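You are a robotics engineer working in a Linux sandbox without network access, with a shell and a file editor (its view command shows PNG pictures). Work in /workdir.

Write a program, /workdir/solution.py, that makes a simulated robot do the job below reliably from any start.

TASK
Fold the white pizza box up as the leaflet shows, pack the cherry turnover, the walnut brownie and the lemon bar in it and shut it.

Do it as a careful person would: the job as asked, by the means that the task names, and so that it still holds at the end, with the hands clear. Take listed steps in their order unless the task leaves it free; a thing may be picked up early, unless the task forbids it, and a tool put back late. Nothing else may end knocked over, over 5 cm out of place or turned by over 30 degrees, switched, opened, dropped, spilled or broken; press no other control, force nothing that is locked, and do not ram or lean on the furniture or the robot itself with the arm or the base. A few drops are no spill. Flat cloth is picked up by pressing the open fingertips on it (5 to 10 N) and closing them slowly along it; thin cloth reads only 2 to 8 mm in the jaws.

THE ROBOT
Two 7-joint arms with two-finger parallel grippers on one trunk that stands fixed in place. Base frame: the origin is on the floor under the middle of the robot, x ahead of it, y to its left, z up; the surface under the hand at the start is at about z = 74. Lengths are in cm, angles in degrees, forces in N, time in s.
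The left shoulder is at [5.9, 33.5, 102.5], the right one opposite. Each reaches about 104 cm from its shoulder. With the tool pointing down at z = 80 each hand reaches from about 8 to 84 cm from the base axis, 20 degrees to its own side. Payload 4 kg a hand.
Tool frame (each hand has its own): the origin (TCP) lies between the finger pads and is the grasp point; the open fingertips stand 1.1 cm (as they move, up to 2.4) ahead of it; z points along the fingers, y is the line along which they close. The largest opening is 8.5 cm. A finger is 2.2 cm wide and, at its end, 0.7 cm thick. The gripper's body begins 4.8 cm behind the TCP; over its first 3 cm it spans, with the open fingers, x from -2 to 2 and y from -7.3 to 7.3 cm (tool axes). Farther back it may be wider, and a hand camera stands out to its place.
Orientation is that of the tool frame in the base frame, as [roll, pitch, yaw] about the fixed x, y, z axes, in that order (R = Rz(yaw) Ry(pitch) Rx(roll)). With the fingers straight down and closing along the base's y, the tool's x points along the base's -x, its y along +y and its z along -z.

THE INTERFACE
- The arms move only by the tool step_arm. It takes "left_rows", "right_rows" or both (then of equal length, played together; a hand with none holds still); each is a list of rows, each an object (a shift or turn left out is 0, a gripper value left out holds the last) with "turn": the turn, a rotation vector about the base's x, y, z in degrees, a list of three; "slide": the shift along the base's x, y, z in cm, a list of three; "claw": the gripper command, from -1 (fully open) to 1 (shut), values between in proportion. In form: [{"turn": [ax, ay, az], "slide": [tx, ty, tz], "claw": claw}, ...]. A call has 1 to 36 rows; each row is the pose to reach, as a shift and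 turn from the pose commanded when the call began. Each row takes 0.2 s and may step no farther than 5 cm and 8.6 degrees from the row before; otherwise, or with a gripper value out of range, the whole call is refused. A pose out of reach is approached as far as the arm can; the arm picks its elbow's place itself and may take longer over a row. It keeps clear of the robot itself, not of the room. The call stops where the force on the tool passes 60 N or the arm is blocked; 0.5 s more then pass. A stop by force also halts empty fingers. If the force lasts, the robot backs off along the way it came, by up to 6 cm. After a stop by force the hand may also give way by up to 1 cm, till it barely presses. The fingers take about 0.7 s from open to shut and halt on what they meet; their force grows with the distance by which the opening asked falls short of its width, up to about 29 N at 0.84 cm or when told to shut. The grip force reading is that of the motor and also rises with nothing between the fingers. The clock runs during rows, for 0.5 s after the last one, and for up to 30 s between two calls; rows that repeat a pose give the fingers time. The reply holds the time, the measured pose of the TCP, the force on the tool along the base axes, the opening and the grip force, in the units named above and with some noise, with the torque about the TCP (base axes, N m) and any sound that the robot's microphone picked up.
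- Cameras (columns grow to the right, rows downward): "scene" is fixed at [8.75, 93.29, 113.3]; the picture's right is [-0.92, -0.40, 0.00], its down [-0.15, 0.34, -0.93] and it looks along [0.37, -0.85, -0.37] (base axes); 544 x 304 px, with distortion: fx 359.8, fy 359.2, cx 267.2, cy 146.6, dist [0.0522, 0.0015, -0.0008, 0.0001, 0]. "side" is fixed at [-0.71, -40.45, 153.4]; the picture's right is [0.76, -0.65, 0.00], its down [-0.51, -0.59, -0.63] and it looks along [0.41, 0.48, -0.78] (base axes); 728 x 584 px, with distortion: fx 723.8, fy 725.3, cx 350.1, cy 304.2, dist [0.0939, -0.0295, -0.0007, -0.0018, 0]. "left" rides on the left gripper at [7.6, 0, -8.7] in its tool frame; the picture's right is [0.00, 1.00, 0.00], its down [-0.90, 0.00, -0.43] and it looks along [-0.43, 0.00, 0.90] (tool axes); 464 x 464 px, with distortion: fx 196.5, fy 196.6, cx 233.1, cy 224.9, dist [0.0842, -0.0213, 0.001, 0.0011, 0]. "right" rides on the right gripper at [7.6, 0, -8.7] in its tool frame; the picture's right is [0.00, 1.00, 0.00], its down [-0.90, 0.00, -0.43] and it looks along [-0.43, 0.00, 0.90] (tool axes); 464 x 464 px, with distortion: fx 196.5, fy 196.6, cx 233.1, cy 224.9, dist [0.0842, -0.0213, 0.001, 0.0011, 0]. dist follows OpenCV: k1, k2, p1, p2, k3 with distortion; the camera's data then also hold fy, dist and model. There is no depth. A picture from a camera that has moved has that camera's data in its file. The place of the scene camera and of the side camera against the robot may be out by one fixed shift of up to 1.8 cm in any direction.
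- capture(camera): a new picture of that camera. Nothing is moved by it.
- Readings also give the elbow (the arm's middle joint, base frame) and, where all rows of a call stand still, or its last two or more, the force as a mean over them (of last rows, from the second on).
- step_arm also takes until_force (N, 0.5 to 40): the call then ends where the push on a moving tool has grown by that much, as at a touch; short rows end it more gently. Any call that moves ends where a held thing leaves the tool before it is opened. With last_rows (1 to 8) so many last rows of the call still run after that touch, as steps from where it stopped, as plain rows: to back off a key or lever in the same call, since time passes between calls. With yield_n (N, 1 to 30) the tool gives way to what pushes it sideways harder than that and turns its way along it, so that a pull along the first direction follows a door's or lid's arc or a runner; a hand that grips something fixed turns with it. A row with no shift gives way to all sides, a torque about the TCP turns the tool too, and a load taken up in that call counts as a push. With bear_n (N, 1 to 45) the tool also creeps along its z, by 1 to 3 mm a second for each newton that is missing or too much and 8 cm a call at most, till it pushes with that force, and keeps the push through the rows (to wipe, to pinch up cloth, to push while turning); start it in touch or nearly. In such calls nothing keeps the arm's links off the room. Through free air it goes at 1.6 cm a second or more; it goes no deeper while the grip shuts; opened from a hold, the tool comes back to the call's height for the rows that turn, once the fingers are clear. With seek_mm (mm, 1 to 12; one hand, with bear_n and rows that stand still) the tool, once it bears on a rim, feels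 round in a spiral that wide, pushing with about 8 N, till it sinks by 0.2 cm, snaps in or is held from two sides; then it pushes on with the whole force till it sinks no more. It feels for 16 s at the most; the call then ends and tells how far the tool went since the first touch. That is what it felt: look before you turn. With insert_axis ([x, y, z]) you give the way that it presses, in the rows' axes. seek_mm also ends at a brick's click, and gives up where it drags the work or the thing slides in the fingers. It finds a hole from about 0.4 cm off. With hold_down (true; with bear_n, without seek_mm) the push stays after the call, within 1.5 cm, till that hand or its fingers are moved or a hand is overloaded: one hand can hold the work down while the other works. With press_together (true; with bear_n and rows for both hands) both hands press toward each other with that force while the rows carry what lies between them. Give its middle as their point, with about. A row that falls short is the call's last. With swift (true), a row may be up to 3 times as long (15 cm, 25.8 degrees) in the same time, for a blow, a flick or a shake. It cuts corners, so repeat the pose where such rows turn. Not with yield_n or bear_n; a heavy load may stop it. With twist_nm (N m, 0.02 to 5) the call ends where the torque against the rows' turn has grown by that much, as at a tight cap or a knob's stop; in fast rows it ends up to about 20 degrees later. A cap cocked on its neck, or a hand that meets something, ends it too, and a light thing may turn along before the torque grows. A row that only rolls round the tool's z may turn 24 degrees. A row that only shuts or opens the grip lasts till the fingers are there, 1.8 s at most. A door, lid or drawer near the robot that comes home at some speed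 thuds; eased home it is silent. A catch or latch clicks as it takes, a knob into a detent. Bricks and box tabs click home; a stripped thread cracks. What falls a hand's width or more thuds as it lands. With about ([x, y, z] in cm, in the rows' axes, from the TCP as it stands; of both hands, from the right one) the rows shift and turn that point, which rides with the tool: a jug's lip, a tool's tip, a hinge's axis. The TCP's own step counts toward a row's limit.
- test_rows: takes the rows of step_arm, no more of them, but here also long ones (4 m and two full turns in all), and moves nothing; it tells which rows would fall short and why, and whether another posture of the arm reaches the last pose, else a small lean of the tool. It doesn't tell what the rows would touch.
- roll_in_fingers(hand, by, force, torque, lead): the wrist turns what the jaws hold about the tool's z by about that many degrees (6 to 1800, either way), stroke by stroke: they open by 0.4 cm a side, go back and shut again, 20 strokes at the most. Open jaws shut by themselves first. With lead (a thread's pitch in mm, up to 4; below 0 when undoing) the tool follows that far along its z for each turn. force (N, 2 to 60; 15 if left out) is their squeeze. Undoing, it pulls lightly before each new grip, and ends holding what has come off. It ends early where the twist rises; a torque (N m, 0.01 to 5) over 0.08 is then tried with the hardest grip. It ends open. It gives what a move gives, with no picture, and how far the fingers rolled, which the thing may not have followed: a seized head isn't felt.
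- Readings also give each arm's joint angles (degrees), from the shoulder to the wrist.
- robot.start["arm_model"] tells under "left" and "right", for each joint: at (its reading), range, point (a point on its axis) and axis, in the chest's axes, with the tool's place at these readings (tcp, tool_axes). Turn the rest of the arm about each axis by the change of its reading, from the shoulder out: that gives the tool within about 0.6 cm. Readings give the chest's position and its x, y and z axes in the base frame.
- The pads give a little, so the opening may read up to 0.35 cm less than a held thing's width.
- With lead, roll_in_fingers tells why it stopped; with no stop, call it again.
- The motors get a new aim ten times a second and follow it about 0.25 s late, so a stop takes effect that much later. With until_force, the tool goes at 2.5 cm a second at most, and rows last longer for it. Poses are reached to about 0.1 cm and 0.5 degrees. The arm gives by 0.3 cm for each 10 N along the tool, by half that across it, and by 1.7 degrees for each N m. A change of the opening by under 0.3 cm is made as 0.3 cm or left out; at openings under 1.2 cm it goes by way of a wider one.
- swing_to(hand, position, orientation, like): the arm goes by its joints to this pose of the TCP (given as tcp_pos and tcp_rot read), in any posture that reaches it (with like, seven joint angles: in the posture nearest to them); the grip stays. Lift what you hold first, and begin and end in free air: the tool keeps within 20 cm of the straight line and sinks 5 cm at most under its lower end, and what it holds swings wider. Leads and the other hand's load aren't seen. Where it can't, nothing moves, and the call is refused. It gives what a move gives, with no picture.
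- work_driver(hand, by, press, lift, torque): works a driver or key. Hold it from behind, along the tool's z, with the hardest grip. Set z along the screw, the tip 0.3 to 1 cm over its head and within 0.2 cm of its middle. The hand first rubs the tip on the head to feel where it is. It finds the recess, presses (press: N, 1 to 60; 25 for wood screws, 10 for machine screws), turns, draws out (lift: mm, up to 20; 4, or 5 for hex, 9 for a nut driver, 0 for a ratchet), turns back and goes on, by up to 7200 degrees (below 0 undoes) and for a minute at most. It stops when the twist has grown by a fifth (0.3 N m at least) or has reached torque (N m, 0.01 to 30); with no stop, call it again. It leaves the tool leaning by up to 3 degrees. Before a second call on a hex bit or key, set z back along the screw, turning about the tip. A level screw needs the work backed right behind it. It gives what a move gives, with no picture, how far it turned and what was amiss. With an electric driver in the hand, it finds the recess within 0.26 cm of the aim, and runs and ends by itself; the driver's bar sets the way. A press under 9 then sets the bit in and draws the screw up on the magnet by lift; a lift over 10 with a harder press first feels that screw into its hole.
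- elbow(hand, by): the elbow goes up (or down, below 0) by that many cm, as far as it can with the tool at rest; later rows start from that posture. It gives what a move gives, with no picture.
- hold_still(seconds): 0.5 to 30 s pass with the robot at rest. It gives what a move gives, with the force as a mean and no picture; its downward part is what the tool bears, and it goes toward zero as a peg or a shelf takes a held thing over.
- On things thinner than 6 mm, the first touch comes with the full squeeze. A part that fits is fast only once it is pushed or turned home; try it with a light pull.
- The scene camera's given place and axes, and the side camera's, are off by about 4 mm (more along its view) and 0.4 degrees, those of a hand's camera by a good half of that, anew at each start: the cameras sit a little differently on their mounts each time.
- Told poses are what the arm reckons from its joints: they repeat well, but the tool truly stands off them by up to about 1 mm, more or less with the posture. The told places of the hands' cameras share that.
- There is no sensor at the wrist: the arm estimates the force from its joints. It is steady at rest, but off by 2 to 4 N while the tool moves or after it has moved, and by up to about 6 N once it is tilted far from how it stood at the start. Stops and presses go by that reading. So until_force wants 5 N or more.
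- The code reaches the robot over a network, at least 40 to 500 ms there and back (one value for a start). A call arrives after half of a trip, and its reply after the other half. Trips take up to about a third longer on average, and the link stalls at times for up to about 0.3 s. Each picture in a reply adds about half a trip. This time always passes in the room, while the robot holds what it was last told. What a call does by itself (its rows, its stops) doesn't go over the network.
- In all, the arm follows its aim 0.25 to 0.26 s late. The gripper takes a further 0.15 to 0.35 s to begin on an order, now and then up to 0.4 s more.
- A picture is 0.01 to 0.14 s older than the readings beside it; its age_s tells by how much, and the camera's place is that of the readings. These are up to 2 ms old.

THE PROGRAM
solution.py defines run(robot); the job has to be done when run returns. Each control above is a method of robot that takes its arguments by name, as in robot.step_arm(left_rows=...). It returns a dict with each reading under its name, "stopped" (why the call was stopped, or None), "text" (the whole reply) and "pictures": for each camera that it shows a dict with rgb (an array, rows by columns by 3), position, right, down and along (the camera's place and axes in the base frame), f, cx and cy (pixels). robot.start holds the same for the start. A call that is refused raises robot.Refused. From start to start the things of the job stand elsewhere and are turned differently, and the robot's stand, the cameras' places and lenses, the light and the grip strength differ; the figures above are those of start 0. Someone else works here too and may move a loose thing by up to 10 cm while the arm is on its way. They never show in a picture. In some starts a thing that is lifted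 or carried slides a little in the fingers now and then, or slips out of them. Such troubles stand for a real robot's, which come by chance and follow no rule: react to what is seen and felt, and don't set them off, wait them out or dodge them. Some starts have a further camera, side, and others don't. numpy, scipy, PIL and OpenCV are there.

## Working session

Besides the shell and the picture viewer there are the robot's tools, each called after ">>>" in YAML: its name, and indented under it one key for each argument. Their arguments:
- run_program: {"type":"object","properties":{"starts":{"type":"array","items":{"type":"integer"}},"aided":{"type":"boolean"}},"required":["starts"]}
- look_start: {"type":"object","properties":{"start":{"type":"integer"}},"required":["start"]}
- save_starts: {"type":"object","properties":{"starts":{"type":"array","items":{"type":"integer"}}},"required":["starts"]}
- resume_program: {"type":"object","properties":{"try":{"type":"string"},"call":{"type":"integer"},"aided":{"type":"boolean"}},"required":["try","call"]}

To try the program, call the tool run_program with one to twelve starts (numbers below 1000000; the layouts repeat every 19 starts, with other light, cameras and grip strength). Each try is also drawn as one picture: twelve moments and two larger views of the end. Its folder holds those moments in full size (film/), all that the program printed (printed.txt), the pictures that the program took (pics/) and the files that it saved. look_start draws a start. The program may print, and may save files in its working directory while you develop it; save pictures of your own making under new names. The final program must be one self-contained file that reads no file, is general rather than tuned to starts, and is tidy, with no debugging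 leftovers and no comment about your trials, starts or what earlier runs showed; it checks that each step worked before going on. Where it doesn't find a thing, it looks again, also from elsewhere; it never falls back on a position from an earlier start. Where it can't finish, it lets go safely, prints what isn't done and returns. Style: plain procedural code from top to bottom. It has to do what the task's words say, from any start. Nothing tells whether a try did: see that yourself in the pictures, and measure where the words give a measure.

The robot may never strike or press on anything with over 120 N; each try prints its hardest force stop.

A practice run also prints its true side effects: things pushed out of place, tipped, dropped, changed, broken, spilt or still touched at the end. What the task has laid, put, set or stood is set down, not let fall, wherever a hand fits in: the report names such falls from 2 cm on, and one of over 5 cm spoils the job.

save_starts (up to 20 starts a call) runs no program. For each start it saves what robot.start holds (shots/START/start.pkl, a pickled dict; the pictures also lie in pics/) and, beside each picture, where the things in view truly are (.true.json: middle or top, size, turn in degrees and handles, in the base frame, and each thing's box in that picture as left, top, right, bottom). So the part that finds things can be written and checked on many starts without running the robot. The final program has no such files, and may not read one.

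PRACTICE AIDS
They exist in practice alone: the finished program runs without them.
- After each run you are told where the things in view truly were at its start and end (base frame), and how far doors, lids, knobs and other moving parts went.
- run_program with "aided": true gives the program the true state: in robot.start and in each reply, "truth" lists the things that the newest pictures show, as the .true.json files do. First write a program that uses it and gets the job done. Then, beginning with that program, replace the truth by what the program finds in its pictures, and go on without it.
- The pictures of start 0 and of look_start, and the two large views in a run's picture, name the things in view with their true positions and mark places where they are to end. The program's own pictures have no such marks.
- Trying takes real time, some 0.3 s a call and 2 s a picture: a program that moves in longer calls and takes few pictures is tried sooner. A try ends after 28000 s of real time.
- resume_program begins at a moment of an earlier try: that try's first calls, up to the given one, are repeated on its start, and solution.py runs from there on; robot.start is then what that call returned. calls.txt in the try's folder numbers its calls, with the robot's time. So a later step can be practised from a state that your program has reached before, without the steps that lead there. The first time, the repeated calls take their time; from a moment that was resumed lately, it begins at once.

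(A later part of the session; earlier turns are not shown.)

```bash
cd /workdir; cat dev/p7_*.py dev/p8_*.py dev/harness.py dev/extra.py; ls runs | tail -12
```

```text
# ---------------------------------------------------------------- packing

def grasp_at(place, near_yaw):
    """The frame in which the right hand takes a pastry: its place, with the yaw that is the nearer of the two."""
    yaw = near_yaw + (place[2] - near_yaw + 90) % 180 - 90
    return np.r_[place[:2], yaw - 180 * (yaw > 35)]


def around_pastry(name, frame, height):
    """The row that has the right hand's fingers on either side of a pastry, their lowest point at this height."""
    width = PASTRIES[name][1]
    R = in_reach("right", np.zeros(3), tool(0), frame, 72)
    tips = height + FACE * abs(R[2, 0]) + (width / 2 + 0.7) * abs(R[2, 1])
    return pose([0, 0, tips], R, width, frame=frame)[:2] + (width + 1.5,)


def sight_pastry(name):
    """Find a pastry on the table and come down over it, looking again on the way. Returns its grasp frame."""
    place, height = find_pastry(name), 7
    for _ in range(8):
        frame = grasp_at(place, -65 if height == 7 else frame[2])
        if height == 7:
            travel("right", around_pastry(name, frame, height), alone=True)
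        else:
            lower("right", around_pastry(name, frame, height))
        seen = pastry_in(take("right"), name, place)
        place = find_pastry(name) if seen is None else seen
        still = seen is not None and np.linalg.norm(place[:2] - frame[:2]) < 1.5
        if still and height == 3:
            return grasp_at(place, frame[2])
        height = 3 if still else 7
    raise Failed("the %s does not stay in place" % name)


def close_gently(name):
    """Close the fingers step by step only till they touch, so that they leave no dent."""
    set_opening("right", PASTRIES[name][1] + 0.5)
    for width in np.arange(PASTRIES[name][1], 1.5, -0.3):
        S["load"] = False
        go("right", [S["right"] + (width,)] * 6)
        S["load"] = True
        if carrying():
            return
    raise Failed("the %s is not between the fingers" % name)


def move_pastry(name, frame, floor):
    """Take the pastry under the hand across its width, carry it low (but over the wall) and set it down in its place."""
    _, width, (x, y, yaw) = PASTRIES[name]
    p, axes, wide = around_pastry(name, frame, floor + 0.2)
    go("right", [(p + 2.6 * Z, axes, wide), (p, axes, wide)], step=0.4, until_force=6)
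    close_gently(name)

    spot = np.r_[placed([x, y, 0], S["box"])[:2], S["box"][2] + yaw]
    spots = [grasp_at(spot, frame[2]), grasp_at(spot, frame[2]) - [0, 0, 180]]
    turns = [option[2] - frame[2] for option in spots]
    goals = [placed([0, 0, 2 * CARD - floor], spot) + rot(Z, turn) @ (p - placed([0, 0, 0], frame)) for turn in turns]
    k = int(wrist_distance("right", goals[0] - 31 * rot(Z, turns[0]) @ axes[:, 2]) > 72)
    q, turn = goals[k], turns[k]
    way = []
    for part in np.linspace(0, 1, 25):
        point = p + part * (q - p)
        gap = np.linalg.norm(np.maximum(np.abs(point[:2] - S["box"][:2]) - 9.8, 0))
        way.append((point + np.interp(gap, [6, 10], [6.5, 2.8]) * Z, rot(Z, part * turn) @ axes, None))
    go("right", way[:1], step=0.5)
    go("right", way[1:])
    if not carrying():
        raise Failed("the %s has slipped out of the fingers" % name)
    go("right", [(q + Z, way[-1][1], None)], step=0.6)
    go("right", [(q + 0.05 * Z, way[-1][1], None)], step=0.2)
    S["load"] = False
    set_opening("right", width + 1.2)
    go("right", [(q + 9 * Z, way[-1][1], None)], step=1.0)


def to_be_moved(name, place, size):
    """Whether a pastry in the box lies off its place, whole in sight and with room for the fingers."""
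    solid, _, spot = PASTRIES[name]
    off = np.linalg.norm(place[:2] - spot[:2]) > 1.2 or abs((place[2] - spot[2] + 90) % 180 - 90) > 20
    whole = np.all(np.abs(size - np.ptp(solid[:, :2], axis=0)) < 1.2)
    return off and whole and np.all(np.abs(place[:2]) + 5.4 * np.abs(rot(Z, place[2])[:2, 1]) < 9)


def pack(name):
    """Bring a pastry into the box, or put it straight if it has come to lie there, and see that it is in."""
    park("left")
    inside = food_in_box()
    if inside is None:
        place_box(BOX_AREAS + [(-14, 14, -15, 0)], [("right", (3.4, 3.4))])
        move_pastry(name, sight_pastry(name), 0)
    elif to_be_moved(name, *inside):
        x, y, yaw = inside[0]
        frame = grasp_at(np.r_[placed([x, y, 0], S["box"])[:2], S["box"][2] + yaw], -65)
        travel("right", around_pastry(name, frame, 7), alone=True)
        move_pastry(name, frame, 2 * CARD)
    inside = food_in_box()
    if inside is None or to_be_moved(name, *inside):
        raise Failed("the %s is not in its place in the box" % name)
    S["packed"][name] = inside[0]


# ---------------------------------------------------------------- shutting

LID_STATES = [dict(back=back, lid=lid) for back, lid in ((90, 91), (90, 80), (85, 58), (60, 25), (34, 0), (0, 0))]


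def on_lid(angle, along):
    """A point on the outside of the lid, which leans by angle from upright over the standing back wall."""
    return [0, 9.67, 4.95] + rot(X, angle) @ [0, CARD, along]


def pushing(point):
    """The row that has the narrow faces of the left hand's open fingers at this point, from behind the box."""
    return pose(point, tool(270), OPEN, inner_face(tool(270), Y))


def look_at_lid():
    park("left", 26)
    look_over("right", -8, tool(0, 22, -90), 25, [{}] + LID_STATES)


def hold_front_wall():
    R, wall = tool(0, 45, 180), np.array([-5.6, -9.3, 3.6])
    hover("right", wall, R, 3.0, height=12)
    travel("right", pose(wall - 4 * R[:, 2], R, 3.0), 0)
    lower("right", pose(wall, R, 3.0))
    go("right", [pose(wall, R, 0.6)] * 4)


def stand_back_wall():
    """Swing lid and back wall up by the far wing; the crease then keeps them off the table."""
    R = tool(90, 40, 90)

    def by_wing(angle, width=0.0, away=0.0):
        point = on_panel("back", np.array([8.62, 21.5, 1.74]) - away * R[:, 2], {"back": angle})
        return pose(point, rot(X, angle) @ R, width)

    hover("left", (8.6, 28), R, 3.0, height=12)
    go("left", [by_wing(0, 3.0, 5)])
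    lower("left", by_wing(0, 3.0))
    go("left", [by_wing(0)] * 4)
    if not 0.12 < opening("left") < 0.7:
        raise Failed("the far wing is not between the fingers")
    go("left", [by_wing(angle) for angle in range(2, 89, 2)])
    wait(15)
    go("left", [by_wing(angle) for angle in range(85, 45, -3)])
    go("left", [by_wing(46, 3.0)] * 4 + [by_wing(46, 3.0, 8)])
    travel("left", pushing([0, 34.5, 24]), 26)
    likeliest(take("left"), [dict(back=34), dict(back=0)])
    if not S["creases"]["back"]:
        raise Failed("the lid has fallen back on the table")


def push_lid_over():
    """The left hand pushes the back wall upright and the lid over, till the wings are in and the flap is near the wall."""
    travel("left", pushing([0, 34.5, 24]), 26)
    lower("left", pushing([0, 34.5, 9.5]))
    go("left", [behind_panel(np.array([0, 9.67, 0]), Y, 23.27, angle, tool(270), 2.5) for angle in range(30, 90, 3)], step=1.5)
    go("left", [pushing(on_lid(angle, 15.8)) for angle in range(3, 49, 3)])
    set_opening("right", 2.5)
    p, axes = S["right"]
    go("right", [(p - 4 * axes[:, 2], axes, None), (p - 4 * axes[:, 2] + [0, -10, 6], axes, None)])
    go("left", [pushing(on_lid(angle, np.interp(angle, [60, 72], [15.8, 7]))) for angle in np.arange(51, 72.1, 1.5)], step=1.0)
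    wait(5)
    S["creases"].update(back=88, lid=73)


def tuck_flap():
    """The right hand takes the lid over, one finger on it and one before the flap. With the left hand as a stop
    behind the box, it bends the flap in behind the front wall and presses the lid home."""
    def corner(angle, width, tilt, away=0.0, shift=0.0):
        R = tool(0, tilt, -90)
        return pose(on_lid(angle, 15.3) + shift * Y - away * R[:, 2], R, width, width / 2 * Y)

    travel("right", corner(72, 8, 19, 5), 18)
    look("right")
    lower("right", corner(73, 8, 20))
    go("left", [pushing(on_lid(72, 7) + 1.5 * Z), pushing([0, 11.5, 8.5])], step=1.0)
    lower("left", pushing([0, 11.5, 3]))
    go("left", [pushing([0, 9.7, 3])], step=0.3)
    go("right", [corner(73, width, 20) for width in np.linspace(8, 3.5, 10)] + [corner(73, 3.5, 20)] * 2)
    shift = 0.0
    for _ in range(3):
        span = fingertip("left", inner_face(tool(270), Y))[1] - fingertip("right", -opening("right") / 2 * Y)[1]
        if span < 17.9:
            break
        shift += min(span - 17.75, 0.6)
        go("right", [corner(73, 3.5, 20, shift=shift)], step=0.2)
    go("right", [corner(angle, 3.5, angle - 53, shift=shift) for angle in range(74, 82)], until_force=15)
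    go("right", [corner(81, 3.5 + 4.5 * part, 28 * (1 - part), shift=shift * (1 - part)) for part in np.linspace(0, 1, 10)])
    go("right", [corner(90, 8, 0)], step=0.3, until_force=15)
    go("right", [corner(93, 8, 0)], step=0.3)
    wait(10)
    go("right", [corner(90, 8, 0, 2)], step=0.3)
    go("left", [pushing([0, 12, 3]), pushing([0, 14, 14])], step=1.5)
    S["creases"].update(LID_STATES[0])


def shut_lid():
    """Go on from wherever the lid stands, and see that it stays down once it is let go."""
    look_at_lid()
    if S["creases"]["back"] < 70:
        place_box(BOX_AREAS + [(0, 16, 0, 33)], [("right", (0, -9))])
        hold_front_wall()
    if S["creases"]["back"] < 20:
        stand_back_wall()
    if S["creases"]["lid"] < 85:
        push_lid_over()
        tuck_flap()
    wait(10)
    look_at_lid()
    if S["creases"]["lid"] < 85:
        raise Failed("the lid does not stay down")


# ---------------------------------------------------------------- the job

def let_go():
    """Set down what is carried, take both hands off the box and bring them back to their own sides."""
    if carrying():
        p, R = S["right"]
        play("right", rows_along((p, R), [(p - (fingertip("right")[2] - 0.5) * Z, R, None)], 0.4, 8)[:36], until_force=6)
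    S["load"] = False
    if S["holder"]:
        release()
    for hand in OTHER:
        set_opening(hand, min(opening(hand) + 2, OPEN))
        p, R = S[hand]
        play(hand, rows_along((p, R), [(p - 5 * R[:, 2], R, None)], 1.0, 8))
    for hand in OTHER:
        try:
            park(hand, 26)
        except Failed:
            take_posture(hand)


STEPS = [
    ("finding the blank", survey),
    ("folding the near side", fold_near_side),
    ("folding the far side", fold_far_side),
    ("folding the back ears", fold_back_ears),
    ("folding the front ears", fold_front_ears),
    ("raising the front wall", raise_front),
    ("locking the front wall", lock_front),
    ("folding the far wing", fold_far_wing),
    ("folding the near wing", fold_near_wing),
    ("folding the flap", fold_flap),
    ("packing the cherry turnover", lambda: pack("cherry turnover")),
    ("packing the walnut brownie", lambda: pack("walnut brownie")),
    ("packing the lemon bar", lambda: pack("lemon bar")),
    ("shutting the lid", shut_lid),
]


def succeeds(robot, title, step):
    try:
        step()
    except (Failed, robot.Refused) as trouble:
        print("While %s: %s." % (title, trouble))
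        return False
    return True


def run(robot):
    S.update(robot=robot, reply=robot.start, mount={}, creases=dict.fromkeys(PANELS, 0), packed={}, holder=None,
             load=False, clicks=0, edge=0, clear=np.zeros((len(MAP_X), len(MAP_Y)), bool))
    for hand in OTHER:
        S[hand] = measured(hand)
    for k, (title, step) in enumerate(STEPS):
        for _ in range(4):
            if succeeds(robot, title, step):
                break
            succeeds(robot, "letting go", let_go)
        else:
            print("Not done: " + ", ".join(title for title, _ in STEPS[k:]) + ".")
            return
    print("The box is folded, packed and shut.")


# ======== dev harness ========
import pickle, base64, zlib, traceback, sys
np.set_printoptions(precision=2, suppress=True, linewidth=200)
TRUTH = {}
import builtins
def print(*a, **k):
    with open("log.txt", "a") as f: builtins.print(*a, file=f, **k)
    if str(a[0]).startswith(("!!", "Not done", "While")): builtins.print(str(a[0])[:150])
class Proxy:
    def __init__(self, robot): self.r = robot; self.start = robot.start; self.Refused = robot.Refused
    def __getattr__(self, name):
        f = getattr(self.r, name)
        def call(**kw):
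            r = f(**kw)
            if name == "capture":
                TRUTH["fresh"] = set()
                for t in r.get("truth") or []:
                    n = t["name"].replace("white pizza box ", ""); TRUTH[n] = t; TRUTH["fresh"].add(n)
            for line in r.get("text", "").split("\n"):
                if "heard" in line or "out of reach" in line: print("   >> t=%d" % r["time_s"], line[:170])
            if r.get("stopped"): print("   >> t=%d STOP" % r["time_s"], r["stopped"][:110], "L", r["left_force"], "R", r["right_force"])
            return r
        return call
_take = take
def take(camera):
    v = _take(camera); TRUTH["n"] = TRUTH.get("n", 0) + 1
    pickle.dump(dict(position=v["position"], camera=camera, truth={n: TRUTH[n] for n in TRUTH["fresh"]}, **{n: S.get(n) for n in ("box", "creases", "mount", "edge")}), open("view%03d.pkl" % TRUTH["n"], "wb"))
    return v
def angles():
    return " ".join("%s=%.0f" % ("".join(w[0] for w in n.split()).upper(), TRUTH[n]["now"]) for n in sorted(TRUTH["fresh"]) if abs(TRUTH[n].get("now", 0)) > 1.5)
def box_error(place):
    if "white pizza box" not in TRUTH["fresh"]: return "?"
    b = TRUTH["white pizza box"]; yaw = b["yaw"]
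    if "lid" in TRUTH["fresh"] and abs(TRUTH["lid"]["now"]) < 2 and abs(TRUTH.get("back wall", {"now": 0})["now"]) < 2:
        d = np.subtract(TRUTH["lid"]["centre"], b["centre"]); yaw = np.degrees(np.arctan2(-d[0], d[1]))
    return str(place - np.r_[b["centre"][:2], yaw]) + (" tilt %s" % b["tilt"] if b["tilt"] else "")
_fit = fit
def fit(*a):
    r = _fit(*a); TRUTH.setdefault("fits", []).append("%d/%.2f" % (r[1], r[2])); return r
_look = look
def look(hand, options=({},)):
    TRUTH["fits"] = []
    try: r = _look(hand, options)
    except Failed: print("   look failed", TRUTH["fits"]); raise
    print("   look %s t=%d" % (hand[0], S["reply"]["time_s"]), S["box"], "err", box_error(S["box"]), "moved %.1f" % r[1], ",".join(TRUTH["fits"]), angles()); return r
_calibrate = calibrate
def calibrate(views):
    _calibrate(views); print("   calibrated err", box_error(S["box"]), S["mount"])
_press = press
def press(hand, load):
    _press(hand, load); print("   press", hand[0], force(hand), pushed_back(hand), fingertip(hand))
_lift_edge = lift_edge
def lift_edge(hand, crease, out, *a):
    r = _lift_edge(hand, crease, out, *a); print("   lift", np.array(r), "held %.2f" % (pushed_back(hand) @ out)); return r
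_best_place = best_place
def best_place(*a):
    r = _best_place(*a); print("   place", r, "edge", S["edge"]); return r
_pastry_in = pastry_in
def pastry_in(view, name, near=None):
    TRUTH["fits"] = []; r = _pastry_in(view, name, near); t = TRUTH.get(name) if name in TRUTH["fresh"] else None
    print("   see", name, r, "true", t and (t["centre"], t["yaw"], t["tilt"]), TRUTH["fits"]); return r
_food_in_box = food_in_box
def food_in_box():
    r = _food_in_box(); print("   inside", r, [(n[:1], TRUTH[n]["centre"], TRUTH[n]["yaw"], TRUTH[n]["tilt"]) for n in PASTRIES if n in TRUTH["fresh"] and n not in S["packed"]]); return r
_carrying = carrying
def carrying():
    r = _carrying()
    if S["load"]: print("   grip reads %.2f %.1f N" % (opening("right"), S["reply"]["right_finger_force"]), r)
    return r
_likeliest = likeliest
def likeliest(view, options):
    before = dict(S["creases"]); _likeliest(view, options)
    if any(S["creases"][n] != a for n, a in {**before, **options[0]}.items()): print("   creases ->", {n: a for n, a in S["creases"].items() if a != {**before, **options[0]}[n]}, angles())
def peek(cam="side"):
    if cam not in S["robot"].start.get("pictures", {cam: 0}) and RESUME is None: cam = "scene"
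    S["robot"].capture(camera=cam); b = TRUTH.get("white pizza box")
    print("   peek t=%d" % S["reply"]["time_s"], b and b["centre"], b and b["yaw"], angles(), [(n[:1], TRUTH[n]["centre"], TRUTH[n]["tilt"]) for n in PASTRIES if n in TRUTH["fresh"] and b and np.hypot(*np.subtract(TRUTH[n]["centre"], b["centre"])[:2]) < 12])
def run(robot):
    S.update(robot=Proxy(robot), reply=robot.start, mount={}, creases=dict.fromkeys(PANELS, 0), packed={}, holder=None, load=False, clicks=0, edge=0, clear=np.zeros((len(MAP_X), len(MAP_Y)), bool))
    if "left_tcp_pos" not in robot.start: wait(0.5)
    for hand in OTHER: S[hand] = measured(hand)
    first = 0
    if RESUME:
        state = pickle.loads(zlib.decompress(base64.b64decode(RESUME))); first = state.pop("k"); S.update(state)
    for k, (title, step) in list(enumerate(STEPS))[first:LAST + 1]:
        wait(0.5)
        print("== %d %s t=%.1f" % (k, title, S["reply"]["time_s"]))
        pickle.dump({"k": k, "time": S["reply"]["time_s"], **{n: v for n, v in S.items() if n not in ("robot", "reply")}}, open("ck%02d.pkl" % k, "wb"))
        for _ in range(TRIES):
            try:
                step(); break
            except Failed as trouble:
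                print("!! While %s: %s. t=%d" % (title, trouble, S["reply"]["time_s"]), [f.name for f in traceback.extract_tb(sys.exc_info()[2])][1:]); peek()
                if TRIES > 1: succeeds(robot, "letting go", let_go)
        else:
            print("Not done"); return
    EXTRA()
    wait(20); peek()
def EXTRA(): pass
def state(tag):
    S["robot"].capture(camera="right")
    print("   [%s] t=%d open %.2f %.1fN R" % (tag, S["reply"]["time_s"], opening("right"), S["reply"]["right_finger_force"]), fingertip("right"), force("right"), "L", fingertip("left"), force("left"), " ".join(a for a in angles().split() if a[:2] in ("FW", "WT", "IW")), "clicks", S["clicks"])
_go = go
def go(hand, way, *a, **k):
    _go(hand, way, *a, **k)
    caller = sys._getframe(1).f_code.co_name
    if hand == "right" and (caller == "press_tabs_home" or caller == "roll_inner_wall" and way[-1][2] < 2): state("%.2f" % way[-1][2])
_press2 = press
def press(hand, load):
    _press2(hand, load)
    if load == 50: state("pressed")
036_start16
036_start17
036_start18
036_start7
037_start0
037_start1
037_start10
037_start13
037_start16
037_start17
037_start18
037_start7
```

```bash
cd /workdir; for s in 0 13 16 7 1 10 17; do echo "=== $s"; sed -n '/== 6 /,/== 7 /p' runs/037_start$s/log.txt | grep -v "look " | cut -c1-230 | head -32; done
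```

```text
=== 0
== 6 locking the front wall t=495.7
   [1.60] t=518 open 2.16 16.5N R [ 0.11 -8.55  1.92] [-2.1 -2.8 13.3] L [0.01 5.27 0.6 ] [-1.1 -0.1 33.7] FW=90 IW=59 WT=97 clicks 0
   [0.85] t=520 open 2.04 24.9N R [ 0.12 -8.67  1.95] [-1.3  1.7 13.9] L [0.01 5.27 0.59] [-1.2 -0.3 33.8] FW=89 IW=63 WT=96 clicks 0
   press l [ 0.9 -1.3 42.1] [ 0.76 -0.59  2.84] [ 6.96 -9.14  5.3 ]
   [pressed] t=535 open 2.00 22.9N R [ 0.15 -8.72  1.92] [-0.9  1.1 11. ] L [ 6.96 -9.14  5.3 ] [ 0.9 -1.3 42.1] FW=89 IW=68 WT=93 clicks 0
   [0.55] t=540 open 2.00 28.8N R [ 0.15 -8.7   1.93] [1.5 0.4 1.9] L [ 6.96 -9.14  5.29] [ 0.6 -1.  42.7] FW=89 IW=67 WT=93 clicks 0
   [0.25] t=544 open 2.00 28.7N R [ 0.15 -8.7   1.94] [1.7 0.5 2. ] L [ 6.95 -9.13  5.29] [ 0.6 -1.2 42.8] FW=89 IW=67 WT=94 clicks 0
   [0.00] t=549 open 2.00 29.1N R [ 0.14 -8.71  1.95] [0.5 3.3 2.1] L [ 6.95 -9.14  5.29] [ 0.6 -1.3 42.8] FW=89 IW=66 WT=94 clicks 0
   [0.70] t=554 open 2.00 29.2N R [ 0.13 -8.72  1.96] [-0.9  1.   3. ] L [ 6.95 -9.14  5.29] [ 0.6 -1.3 42.6] FW=89 IW=66 WT=94 clicks 0
!! While locking the front wall: the front wall's tabs have not caught. t=570 ['lock_front']
   peek t=570 [44.8, 9.7, 74.2] 0.0 FW=52 IW=41 LBE=94 LFE=86 LS=88 RBE=95 RFE=88 RS=90 WT=56 []
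   press l [-1.5 -2.6 35.2] [ 0.67 -0.06  1.67] [0.08 5.06 0.61]
   [1.60] t=617 open 2.11 13.7N R [ 0.1  -8.8   1.76] [-0.9 -5.6 11.1] L [0.07 5.07 0.61] [-1.5 -2.5 35. ] FW=90 IW=69 WT=91 clicks 0
   [0.85] t=619 open 1.96 24.1N R [ 0.11 -8.92  1.79] [-1.2 -0.9 13.2] L [0.07 5.08 0.61] [-1.5 -2.3 35.2] FW=89 IW=73 WT=89 clicks 0
   press l [-0.7 -4.7 41. ] [ 0.81 -0.56  2.83] [ 6.92 -9.11  5.31]
   [pressed] t=634 open 1.88 21.3N R [ 0.13 -8.97  1.75] [-1.1 -1.5 12.6] L [ 6.92 -9.11  5.31] [-0.7 -4.7 41. ] FW=89 IW=78 WT=86 clicks 0
   [0.55] t=639 open 1.83 28.8N R [ 0.13 -8.93  1.76] [ 1.8  0.1 -2.1] L [ 6.92 -9.09  5.31] [-0.8 -4.6 40.8] FW=89 IW=78 WT=86 clicks 0
   [0.25] t=644 open 1.83 28.2N R [ 0.11 -8.94  1.77] [-0.6  1.8  1.4] L [ 6.91 -9.09  5.31] [-0.7 -4.6 40.3] FW=89 IW=79 WT=86 clicks 0
   [0.00] t=648 open 1.83 28.3N R [ 0.12 -8.92  1.79] [-1.8 -0.5  2. ] L [ 6.91 -9.08  5.31] [-0.7 -4.4 40.7] FW=89 IW=79 WT=86 clicks 0
   [0.70] t=654 open 1.83 28.9N R [ 0.12 -8.89  1.8 ] [ 2.2  0.9 -1.8] L [ 6.89 -9.08  5.32] [-1.2 -4.2 41.1] FW=89 IW=79 WT=85 clicks 0
!! While locking the front wall: the front wall's tabs have not caught. t=670 ['lock_front']
   peek t=670 [44.8, 9.3, 74.2] 0.0 FW=52 IW=51 LBE=94 LFE=86 LS=88 RBE=95 RFE=87 RS=90 WT=56 []
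   press l [-3.4 -1.8 38.5] [ 0.64 -0.16  1.7 ] [0.03 5.03 0.6 ]
   [1.60] t=716 open 1.92 10.7N R [ 0.07 -8.88  1.53] [ 1.  -5.2  6.8] L [0.03 5.05 0.59] [-3.4 -1.4 38.4] FW=90 IW=82 WT=82 clicks 0
   [0.85] t=719 open 1.68 24.7N R [ 0.09 -9.    1.56] [-1.  -1.6  7. ] L [0.03 5.06 0.59] [-3.4 -1.3 38.2] FW=89 IW=89 WT=78 clicks 0
   press l [ 2.4 -4.3 41.9] [ 0.84 -0.55  2.83] [ 6.97 -9.25  5.46]
   [pressed] t=733 open 1.48 15.1N R [ 0.12 -9.08  1.53] [ 0.  -1.5  7.5] L [ 6.97 -9.25  5.46] [ 2.4 -4.3 41.9] FW=89 IW=98 WT=74 clicks 0
   [0.55] t=739 open 1.48 22.1N R [ 0.09 -9.07  1.54] [0.2 0.8 0.3] L [ 6.95 -9.25  5.46] [ 2.  -4.2 42.3] FW=89 IW=98 WT=74 clicks 0
   [0.25] t=744 open 1.44 29.4N R [ 0.07 -9.08  1.53] [ 0.9 -0.5 -0.1] L [ 6.93 -9.25  5.47] [ 1.6 -4.  42.3] FW=89 IW=98 WT=74 clicks 0
   [0.00] t=749 open 1.40 29.8N R [ 0.09 -9.08  1.58] [-1.9 -1.9  4.4] L [ 6.96 -9.23  5.5 ] [ 1.2 -3.8 42.7] FW=89 IW=99 WT=73 clicks 0
   [0.70] t=754 open 1.40 17.1N R [ 0.11 -9.02  1.53] [ 1.2 -2.2  3.7] L [ 6.94 -9.23  5.5 ] [-0.1 -2.8 43. ] FW=89 IW=99 WT=73 clicks 0
   creases -> {'front': 90, 'rim': 88, 'inner': 92} FW=90 IW=107 LBE=94 LFE=90 LS=89 RBE=95 RFE=90 RS=90 WT=70
=== 13
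== 6 locking the front wall t=444.5
   [1.60] t=466 open 2.04 10.5N R [ 0.14 -8.72  2.05] [ 0.8 -4.5 11. ] L [0.02 5.2  0.55] [ 0.3  2.1 36.5] FW=90 IW=64 WT=94 clicks 0
   [0.85] t=468 open 1.96 20.7N R [ 0.14 -8.81  2.03] [ 3.3  3.2 10. ] L [0.02 5.2  0.55] [ 0.2  1.9 36.8] FW=89 IW=65 WT=94 clicks 0
   press l [ 2.   0.3 48.2] [ 1.02 -0.4   2.79] [ 6.82 -9.26  5.24]
   [pressed] t=481 open 1.92 19.7N R [ 0.14 -8.85  2.03] [ 3.2  2.5 10. ] L [ 6.82 -9.26  5.24] [ 2.   0.3 48.2] FW=89 IW=67 WT=93 clicks 0
   [0.55] t=485 open 1.92 21.5N R [ 0.14 -8.83  2.04] [ 1.3 -1.5  1.1] L [ 6.82 -9.25  5.23] [ 1.9  0.4 48.2] FW=89 IW=66 WT=94 clicks 0
   [0.25] t=489 open 1.92 22.3N R [ 0.13 -8.82  2.04] [5.3 0.7 1.2] L [ 6.81 -9.26  5.23] [ 1.8  0.4 48.3] FW=89 IW=65 WT=95 clicks 0
   [0.00] t=493 open 1.96 22.1N R [ 0.13 -8.82  2.04] [0.3 0.2 0.4] L [ 6.81 -9.25  5.22] [ 1.9  0.4 48. ] FW=89 IW=64 WT=95 clicks 0
   [0.70] t=497 open 1.96 21.4N R [ 0.14 -8.83  2.05] [ 5.   1.2 -0.3] L [ 6.81 -9.26  5.22] [ 1.7  0.4 48.1] FW=89 IW=63 WT=96 clicks 0
!! While locking the front wall: the front wall's tabs have not caught. t=511 ['lock_front']
   peek t=511 [46.6, 25.6, 74.1] 0.0 FW=52 IW=39 LBE=94 LFE=87 LS=90 RBE=93 RFE=86 RS=88 WT=56 []
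   press l [ 0.1  0.7 36.7] [0.63 0.14 1.58] [0.09 4.96 0.55]
   [1.60] t=555 open 2.16 12.2N R [ 0.16 -8.9   1.67] [ 0.6 -5.4  7.3] L [0.09 4.96 0.55] [ 0.2  1.1 36.4] FW=90 IW=65 WT=94 clicks 0
   [0.85] t=557 open 2.04 19.3N R [ 0.16 -8.99  1.7 ] [ 2.3 -0.8  7.1] L [0.09 4.97 0.55] [ 0.1  0.9 36.5] FW=89 IW=68 WT=93 clicks 0
   press l [ 1.5  1.5 47.5] [ 0.99 -0.34  2.81] [ 6.97 -9.26  5.21]
   [pressed] t=570 open 2.00 17.6N R [ 0.16 -9.    1.7 ] [ 2.7 -0.3  5.9] L [ 6.97 -9.26  5.21] [ 1.5  1.5 47.5] FW=89 IW=70 WT=91 clicks 0
   [0.55] t=574 open 2.00 21.2N R [ 0.16 -8.97  1.7 ] [ 3.9  0.5 -1.4] L [ 6.96 -9.27  5.2 ] [ 1.1  1.2 47.8] FW=89 IW=70 WT=92 clicks 0
   [0.25] t=578 open 2.00 21.8N R [ 0.15 -8.97  1.71] [ 3.1 -0.5  2.7] L [ 6.96 -9.25  5.19] [ 0.2  0.8 48.2] FW=89 IW=69 WT=92 clicks 0
   [0.00] t=582 open 2.04 22.0N R [ 0.15 -8.99  1.72] [-0.1 -2.1  2.8] L [ 6.95 -9.25  5.18] [ 0.3  0.8 47.9] FW=89 IW=68 WT=93 clicks 0
   [0.70] t=586 open 2.04 22.0N R [ 0.14 -8.98  1.72] [ 2.6 -0.2  2.2] L [ 6.95 -9.25  5.18] [ 0.2  0.9 48. ] FW=89 IW=67 WT=93 clicks 0
!! While locking the front wall: the front wall's tabs have not caught. t=602 ['lock_front']
   peek t=602 [46.5, 25.0, 74.2] 0.0 FW=52 IW=41 LBE=94 LFE=87 LS=90 RBE=93 RFE=86 RS=88 WT=56 []
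   press l [ 0.9 -0.1 36.1] [0.5  0.03 1.54] [0.14 5.01 0.58]
   [1.60] t=645 open 2.08 10.1N R [ 0.17 -8.9   1.87] [-0.4 -7.1  9.2] L [0.14 5.02 0.58] [ 0.5  1.4 33.6] FW=90 IW=67 WT=91 clicks 0
   [0.85] t=647 open 1.96 19.1N R [ 0.17 -9.01  1.88] [ 2.1 -1.8  7. ] L [0.14 5.03 0.58] [ 0.4  1.4 33.8] FW=89 IW=69 WT=92 clicks 0
   press l [ 0.8  1.5 51. ] [ 0.9  -0.38  2.83] [ 6.81 -9.19  5.19]
   [pressed] t=660 open 1.92 18.6N R [ 0.19 -9.01  1.86] [ 2.5 -1.7  6.9] L [ 6.81 -9.19  5.19] [ 0.8  1.5 51. ] FW=89 IW=71 WT=91 clicks 0
   [0.55] t=665 open 1.96 21.8N R [ 0.18 -8.98  1.88] [ 4.  -0.4 -0.3] L [ 6.81 -9.2   5.17] [ 0.6  1.4 50.9] FW=89 IW=70 WT=92 clicks 0
   [0.25] t=669 open 1.96 21.4N R [ 0.18 -8.99  1.88] [ 4.  -1.4 -0.8] L [ 6.8  -9.2   5.16] [ 0.6  1.4 51. ] FW=89 IW=68 WT=92 clicks 0
   [0.00] t=673 open 1.96 22.0N R [ 0.19 -8.97  1.88] [ 1.6 -2.1 -1.3] L [ 6.8  -9.19  5.16] [ 0.7  1.5 50.6] FW=89 IW=67 WT=93 clicks 0
   [0.70] t=677 open 1.96 21.5N R [ 0.19 -8.97  1.89] [ 0.7 -1.9  0.6] L [ 6.81 -9.19  5.17] [ 1.1 -0.5 49. ] FW=89 IW=66 WT=94 clicks 0
!! While locking the front wall: the front wall's tabs have not caught. t=692 ['lock_front']
=== 16
== 6 locking the front wall t=460.5
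   [1.60] t=482 open 2.24 13.8N R [ 0.14 -8.54  1.73] [ 1.2 -0.5  8.2] L [-0.01  5.23  0.54] [-0.4  0.5 31.4] FW=90 IW=59 WT=98 clicks 0
   [0.85] t=484 open 2.13 20.2N R [ 0.13 -8.66  1.74] [1.7 5.1 9. ] L [-0.01  5.22  0.54] [-0.4  0.3 31.4] FW=89 IW=63 WT=96 clicks 0
   press l [ 1.5  0.6 36.8] [ 0.73 -0.64  2.84] [ 6.82 -9.13  5.16]
   [pressed] t=498 open 2.04 19.4N R [ 0.17 -8.87  1.74] [1.5 2.5 8.8] L [ 6.82 -9.13  5.16] [ 1.5  0.6 36.8] FW=89 IW=67 WT=93 clicks 0
   [0.55] t=502 open 2.04 22.7N R [ 0.18 -8.87  1.76] [-1.1  0.4  0.2] L [ 6.82 -9.12  5.15] [ 1.3  0.6 36.8] FW=89 IW=66 WT=94 clicks 0
   [0.25] t=506 open 2.07 23.3N R [ 0.16 -8.86  1.76] [3.4 1.1 2.7] L [ 6.81 -9.12  5.14] [ 1.   0.6 37.1] FW=89 IW=66 WT=94 clicks 0
   [0.00] t=510 open 2.07 23.4N R [ 0.16 -8.84  1.76] [-0.3  0.6  1.6] L [ 6.81 -9.11  5.14] [ 1.2  0.7 37. ] FW=89 IW=65 WT=95 clicks 0
   [0.70] t=514 open 2.07 23.0N R [ 0.17 -8.83  1.77] [-1.4  0.2  2.3] L [ 6.82 -9.11  5.13] [ 1.3  0.6 36.9] FW=89 IW=65 WT=95 clicks 0
!! While locking the front wall: the front wall's tabs have not caught. t=529 ['lock_front']
   peek t=529 [45.8, 8.7, 74.2] 1.0 FW=52 IW=39 LBE=95 LFE=88 LS=90 RBE=93 RFE=86 RS=88 WT=55 []
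   press l [ 0.5  0.3 32.4] [ 0.6  -0.2   1.66] [-0.02  4.94  0.56]
   [1.60] t=572 open 2.13 13.5N R [ 0.19 -8.81  1.84] [-1.5 -6.  13.4] L [-0.02  4.95  0.56] [ 0.8  0.6 32.1] FW=90 IW=66 WT=93 clicks 0
   [0.85] t=574 open 2.04 20.4N R [ 0.18 -8.91  1.84] [-2.  -1.7 13.3] L [-0.02  4.95  0.56] [ 0.8  0.6 32.2] FW=89 IW=67 WT=93 clicks 0
   press l [ 2.4 -0.3 36.3] [ 0.8  -0.62  2.82] [ 6.81 -9.19  5.19]
   [pressed] t=587 open 1.96 19.5N R [ 0.22 -8.92  1.83] [-1.5 -1.5 11.2] L [ 6.81 -9.19  5.19] [ 2.4 -0.3 36.3] FW=89 IW=70 WT=91 clicks 0
   [0.55] t=592 open 1.96 23.6N R [ 0.22 -8.9   1.84] [-2.7 -0.3  0.2] L [ 6.81 -9.18  5.19] [ 2.1  0.  36.5] FW=89 IW=69 WT=92 clicks 0
   [0.25] t=596 open 1.99 24.0N R [ 0.22 -8.89  1.85] [-3.2 -0.8  2.5] L [ 6.8  -9.17  5.18] [ 2.1  0.2 36.5] FW=89 IW=69 WT=92 clicks 0
   [0.00] t=601 open 1.99 23.8N R [ 0.21 -8.88  1.87] [1.  0.2 0. ] L [ 6.8  -9.16  5.18] [ 2.1  0.4 36.6] FW=89 IW=68 WT=92 clicks 0
   [0.70] t=606 open 1.99 24.2N R [ 0.22 -8.87  1.88] [-3.9 -1.   2.3] L [ 6.8  -9.16  5.17] [ 2.3  0.4 36.3] FW=89 IW=68 WT=93 clicks 0
!! While locking the front wall: the front wall's tabs have not caught. t=620 ['lock_front']
   peek t=620 [45.8, 8.2, 74.2] 1.0 FW=52 IW=41 LBE=95 LFE=88 LS=90 RBE=93 RFE=86 RS=88 WT=55 []
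   press l [-1.   0.  32.1] [ 0.56 -0.21  1.67] [0.01 4.94 0.54]
   [1.60] t=663 open 2.13 11.3N R [ 0.16 -8.85  1.79] [ 1.  -5.9 10.6] L [0.01 4.96 0.54] [-0.7  0.4 31.9] FW=90 IW=68 WT=91 clicks 0
   [0.85] t=665 open 1.99 20.0N R [ 0.18 -8.98  1.81] [ 0. -2. 11.] L [0.01 4.96 0.54] [-0.8  0.3 31.9] FW=89 IW=70 WT=91 clicks 0
   press l [ 1.  -0.5 36.2] [ 0.79 -0.63  2.83] [ 6.77 -9.23  5.21]
   [pressed] t=679 open 1.93 18.5N R [ 0.19 -8.99  1.8 ] [ 0.2 -1.8 10.4] L [ 6.77 -9.23  5.21] [ 1.  -0.5 36.2] FW=89 IW=74 WT=89 clicks 0
   [0.55] t=683 open 1.93 23.0N R [ 0.19 -8.97  1.82] [-1.9 -0.7 -1. ] L [ 6.76 -9.22  5.2 ] [ 0.9 -0.3 36.2] FW=89 IW=73 WT=89 clicks 0
   [0.25] t=688 open 1.93 23.8N R [ 0.19 -8.94  1.83] [-2.6 -1.3  2.3] L [ 6.76 -9.2   5.2 ] [ 0.7 -0.1 36.2] FW=89 IW=73 WT=90 clicks 0
   [0.00] t=692 open 1.93 23.8N R [ 0.18 -8.92  1.84] [ 2.8  0.7 -1.5] L [ 6.74 -9.19  5.2 ] [ 0.4  0.  36.4] FW=89 IW=72 WT=90 clicks 0
   [0.70] t=697 open 1.93 24.2N R [ 0.17 -8.91  1.85] [-2.4 -1.3  3.1] L [ 6.74 -9.18  5.2 ] [ 0.4  0.2 36.4] FW=89 IW=72 WT=90 clicks 0
!! While locking the front wall: the front wall's tabs have not caught. t=711 ['lock_front']
=== 7
== 6 locking the front wall t=452.6
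   [1.60] t=475 open 1.89 14.0N R [ 0.14 -8.81  2.55] [-2.6 -9.4 21.1] L [-0.21  5.1   0.6 ] [ 0.1  2.6 34. ] FW=90 IW=110 WT=50 clicks 0
   [0.85] t=477 open 0.92 16.5N R [ 0.23 -9.3   1.72] [ 1.  -3.2  9.2] L [-0.2  5.1  0.6] [-0.3  2.7 34.4] FW=90 IW=120 WT=59 clicks 0
   >> t=490 heard: click, click
   press l [ 0.6  1.4 41.5] [ 0.93 -0.44  2.8 ] [ 6.95 -9.27  5.39]
   [pressed] t=491 open 0.97 17.4N R [ 0.21 -9.21  1.47] [ 3.  -3.8  5.4] L [ 6.95 -9.27  5.39] [ 0.6  1.4 41.5] FW=90 IW=101 WT=80 clicks 2
== 7 folding the far wing t=507.6
=== 1
== 6 locking the front wall t=451.4
   [1.60] t=472 open 2.00 22.0N R [ 0.14 -8.73  2.08] [-4.2 -4.4 16.2] L [-0.18  5.1   0.57] [ 0.4 -0.8 34.9] FW=89 IW=66 WT=94 clicks 0
   [0.85] t=474 open 1.84 38.7N R [ 0.15 -8.85  2.08] [-2.5  0.3 18.2] L [-0.18  5.1   0.57] [ 0.2 -0.9 35.2] FW=89 IW=73 WT=89 clicks 0
   press l [ 2.1 -2.8 46.5] [ 0.81 -0.58  2.83] [ 6.89 -9.22  5.44]
   [pressed] t=487 open 1.51 25.9N R [ 0.18 -9.01  2.08] [-1.9 -1.  17.5] L [ 6.89 -9.22  5.44] [ 2.1 -2.8 46.5] FW=89 IW=92 WT=77 clicks 0
   [0.55] t=492 open 1.49 34.4N R [ 0.16 -9.    2.05] [-0.5  2.3  0.2] L [ 6.89 -9.22  5.45] [ 2.  -2.8 46.7] FW=89 IW=93 WT=76 clicks 0
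   [0.25] t=496 open 1.49 41.5N R [ 0.21 -9.01  2.09] [ 1.6 -0.5 -0.8] L [ 6.88 -9.22  5.45] [ 1.8 -2.7 47. ] FW=89 IW=94 WT=76 clicks 0
   [0.00] t=501 open 1.43 42.2N R [ 0.16 -9.    2.12] [-2.4  0.2 -0.2] L [ 6.87 -9.22  5.45] [ 1.7 -2.7 47. ] FW=89 IW=95 WT=76 clicks 0
   [0.70] t=505 open 1.43 28.6N R [ 0.16 -8.99  2.09] [-2.6 -0.2  0.6] L [ 6.87 -9.22  5.46] [ 1.8 -2.8 46.9] FW=89 IW=95 WT=75 clicks 0
   creases -> {'front': 90, 'rim': 88, 'inner': 92} FW=90 IW=105 LBE=94 LFE=90 LS=90 RBE=93 RFE=90 RS=90 WT=73
   creases -> {'front': 90, 'rim': 88, 'inner': 92} FW=90 IW=105 LBE=94 LFE=90 LS=90 RBE=93 RFE=90 RS=90 WT=73
!! While locking the front wall: the front wall's tabs have not caught. t=520 ['lock_front']
   peek t=520 [42.0, 10.2, 74.2] 0.0 FW=90 IW=105 LBE=94 LFE=90 LS=90 RBE=93 RFE=90 RS=90 WT=73 []
   press l [ 1.3  0.  35.6] [ 0.45 -0.09  1.5 ] [-0.05  5.    0.59]
   >> t=559 heard: click, click
   [1.60] t=561 open 1.67 2.5N R [-0.04 -9.01  1.28] [-1.  -5.1  4.2] L [-0.05  5.01  0.59] [ 1.3  0.2 35.5] FW=90 IW=99 WT=80 clicks 2
   [0.85] t=563 open 0.97 5.5N R [-0.19 -9.37  1.04] [-3.9  0.1  1.2] L [-0.05  5.01  0.59] [ 1.3  0.  35.5] FW=90 IW=100 WT=80 clicks 2
   press l [ 1.2 -3.3 45.8] [ 0.67 -0.53  2.87] [ 6.8  -9.18  5.26]
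   [pressed] t=576 open 0.97 5.4N R [-0.08 -9.28  1.05] [ 1.2 -0.7 -0.4] L [ 6.8  -9.18  5.26] [ 1.2 -3.3 45.8] FW=90 IW=86 WT=95 clicks 2
== 7 folding the far wing t=591.1
=== 10
== 6 locking the front wall t=468.0
   >> t=490 STOP stopped in row 6 (right hand): the held thing left the tool; the commanded pose is now the measured one L [-1.9, 0.6, 4.9] R [-0.7, -1.7, 0.0]
   >> t=493 STOP stopped in row 3 (right hand): the held thing left the tool; the commanded pose is now the measured one L [-0.8, -0.2, 4.3] R [-0.3, -0.4, -1.8]
   [1.60] t=496 open 1.67 3.1N R [ 0.07 -8.83  1.19] [-0.9 -2.9 -1.4] L [0.24 5.11 0.58] [-3.2  2.5 41. ] FW=89 IW=102 WT=67 clicks 0
   [0.85] t=498 open 0.95 7.9N R [ 0.01 -9.16  1.15] [-0.2  1.9 -0.6] L [0.24 5.11 0.58] [-3.   2.4 41.1] FW=90 IW=111 WT=69 clicks 0
   >> t=510 heard: click, click
   >> t=510 STOP stopped in row 5 (right hand): the held thing left the tool; the commanded pose is now the measured one L [0.5, 0.3, 2.8] R [-1.5, -0.4, 0.1]
   press l [ 0.7 -0.9 50.3] [ 1.03 -0.36  2.74] [ 7.07 -8.98  5.2 ]
   [pressed] t=514 open 0.92 20.7N R [-0.01 -9.27  1.09] [ 1.9  0.4 -0.7] L [ 7.07 -8.98  5.2 ] [ 0.7 -0.9 50.3] FW=90 IW=90 WT=91 clicks 2
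== 7 folding the far wing t=528.6
=== 17
== 6 locking the front wall t=465.7
   [1.60] t=487 open 1.85 11.2N R [ 0.15 -8.79  2.29] [ -3.  -10.5  18. ] L [0.12 5.17 0.56] [-0.3  1.  33.1] FW=91 IW=105 WT=57 clicks 0
   [0.85] t=489 open 0.92 6.0N R [ 0.18 -9.28  1.59] [-0.5 -4.7  7.4] L [0.12 5.17 0.56] [-0.5  1.1 33.3] FW=90 IW=116 WT=63 clicks 0
   >> t=501 heard: click, click
   press l [ 0.  -0.5 45.8] [ 0.97 -0.38  2.78] [ 6.96 -9.22  5.28]
   [pressed] t=503 open 0.97 5.1N R [ 0.05 -9.25  1.03] [ 1.7 -0.2  0.1] L [ 6.96 -9.22  5.28] [ 0.  -0.5 45.8] FW=90 IW=93 WT=87 clicks 2
== 7 folding the far wing t=518.5
```

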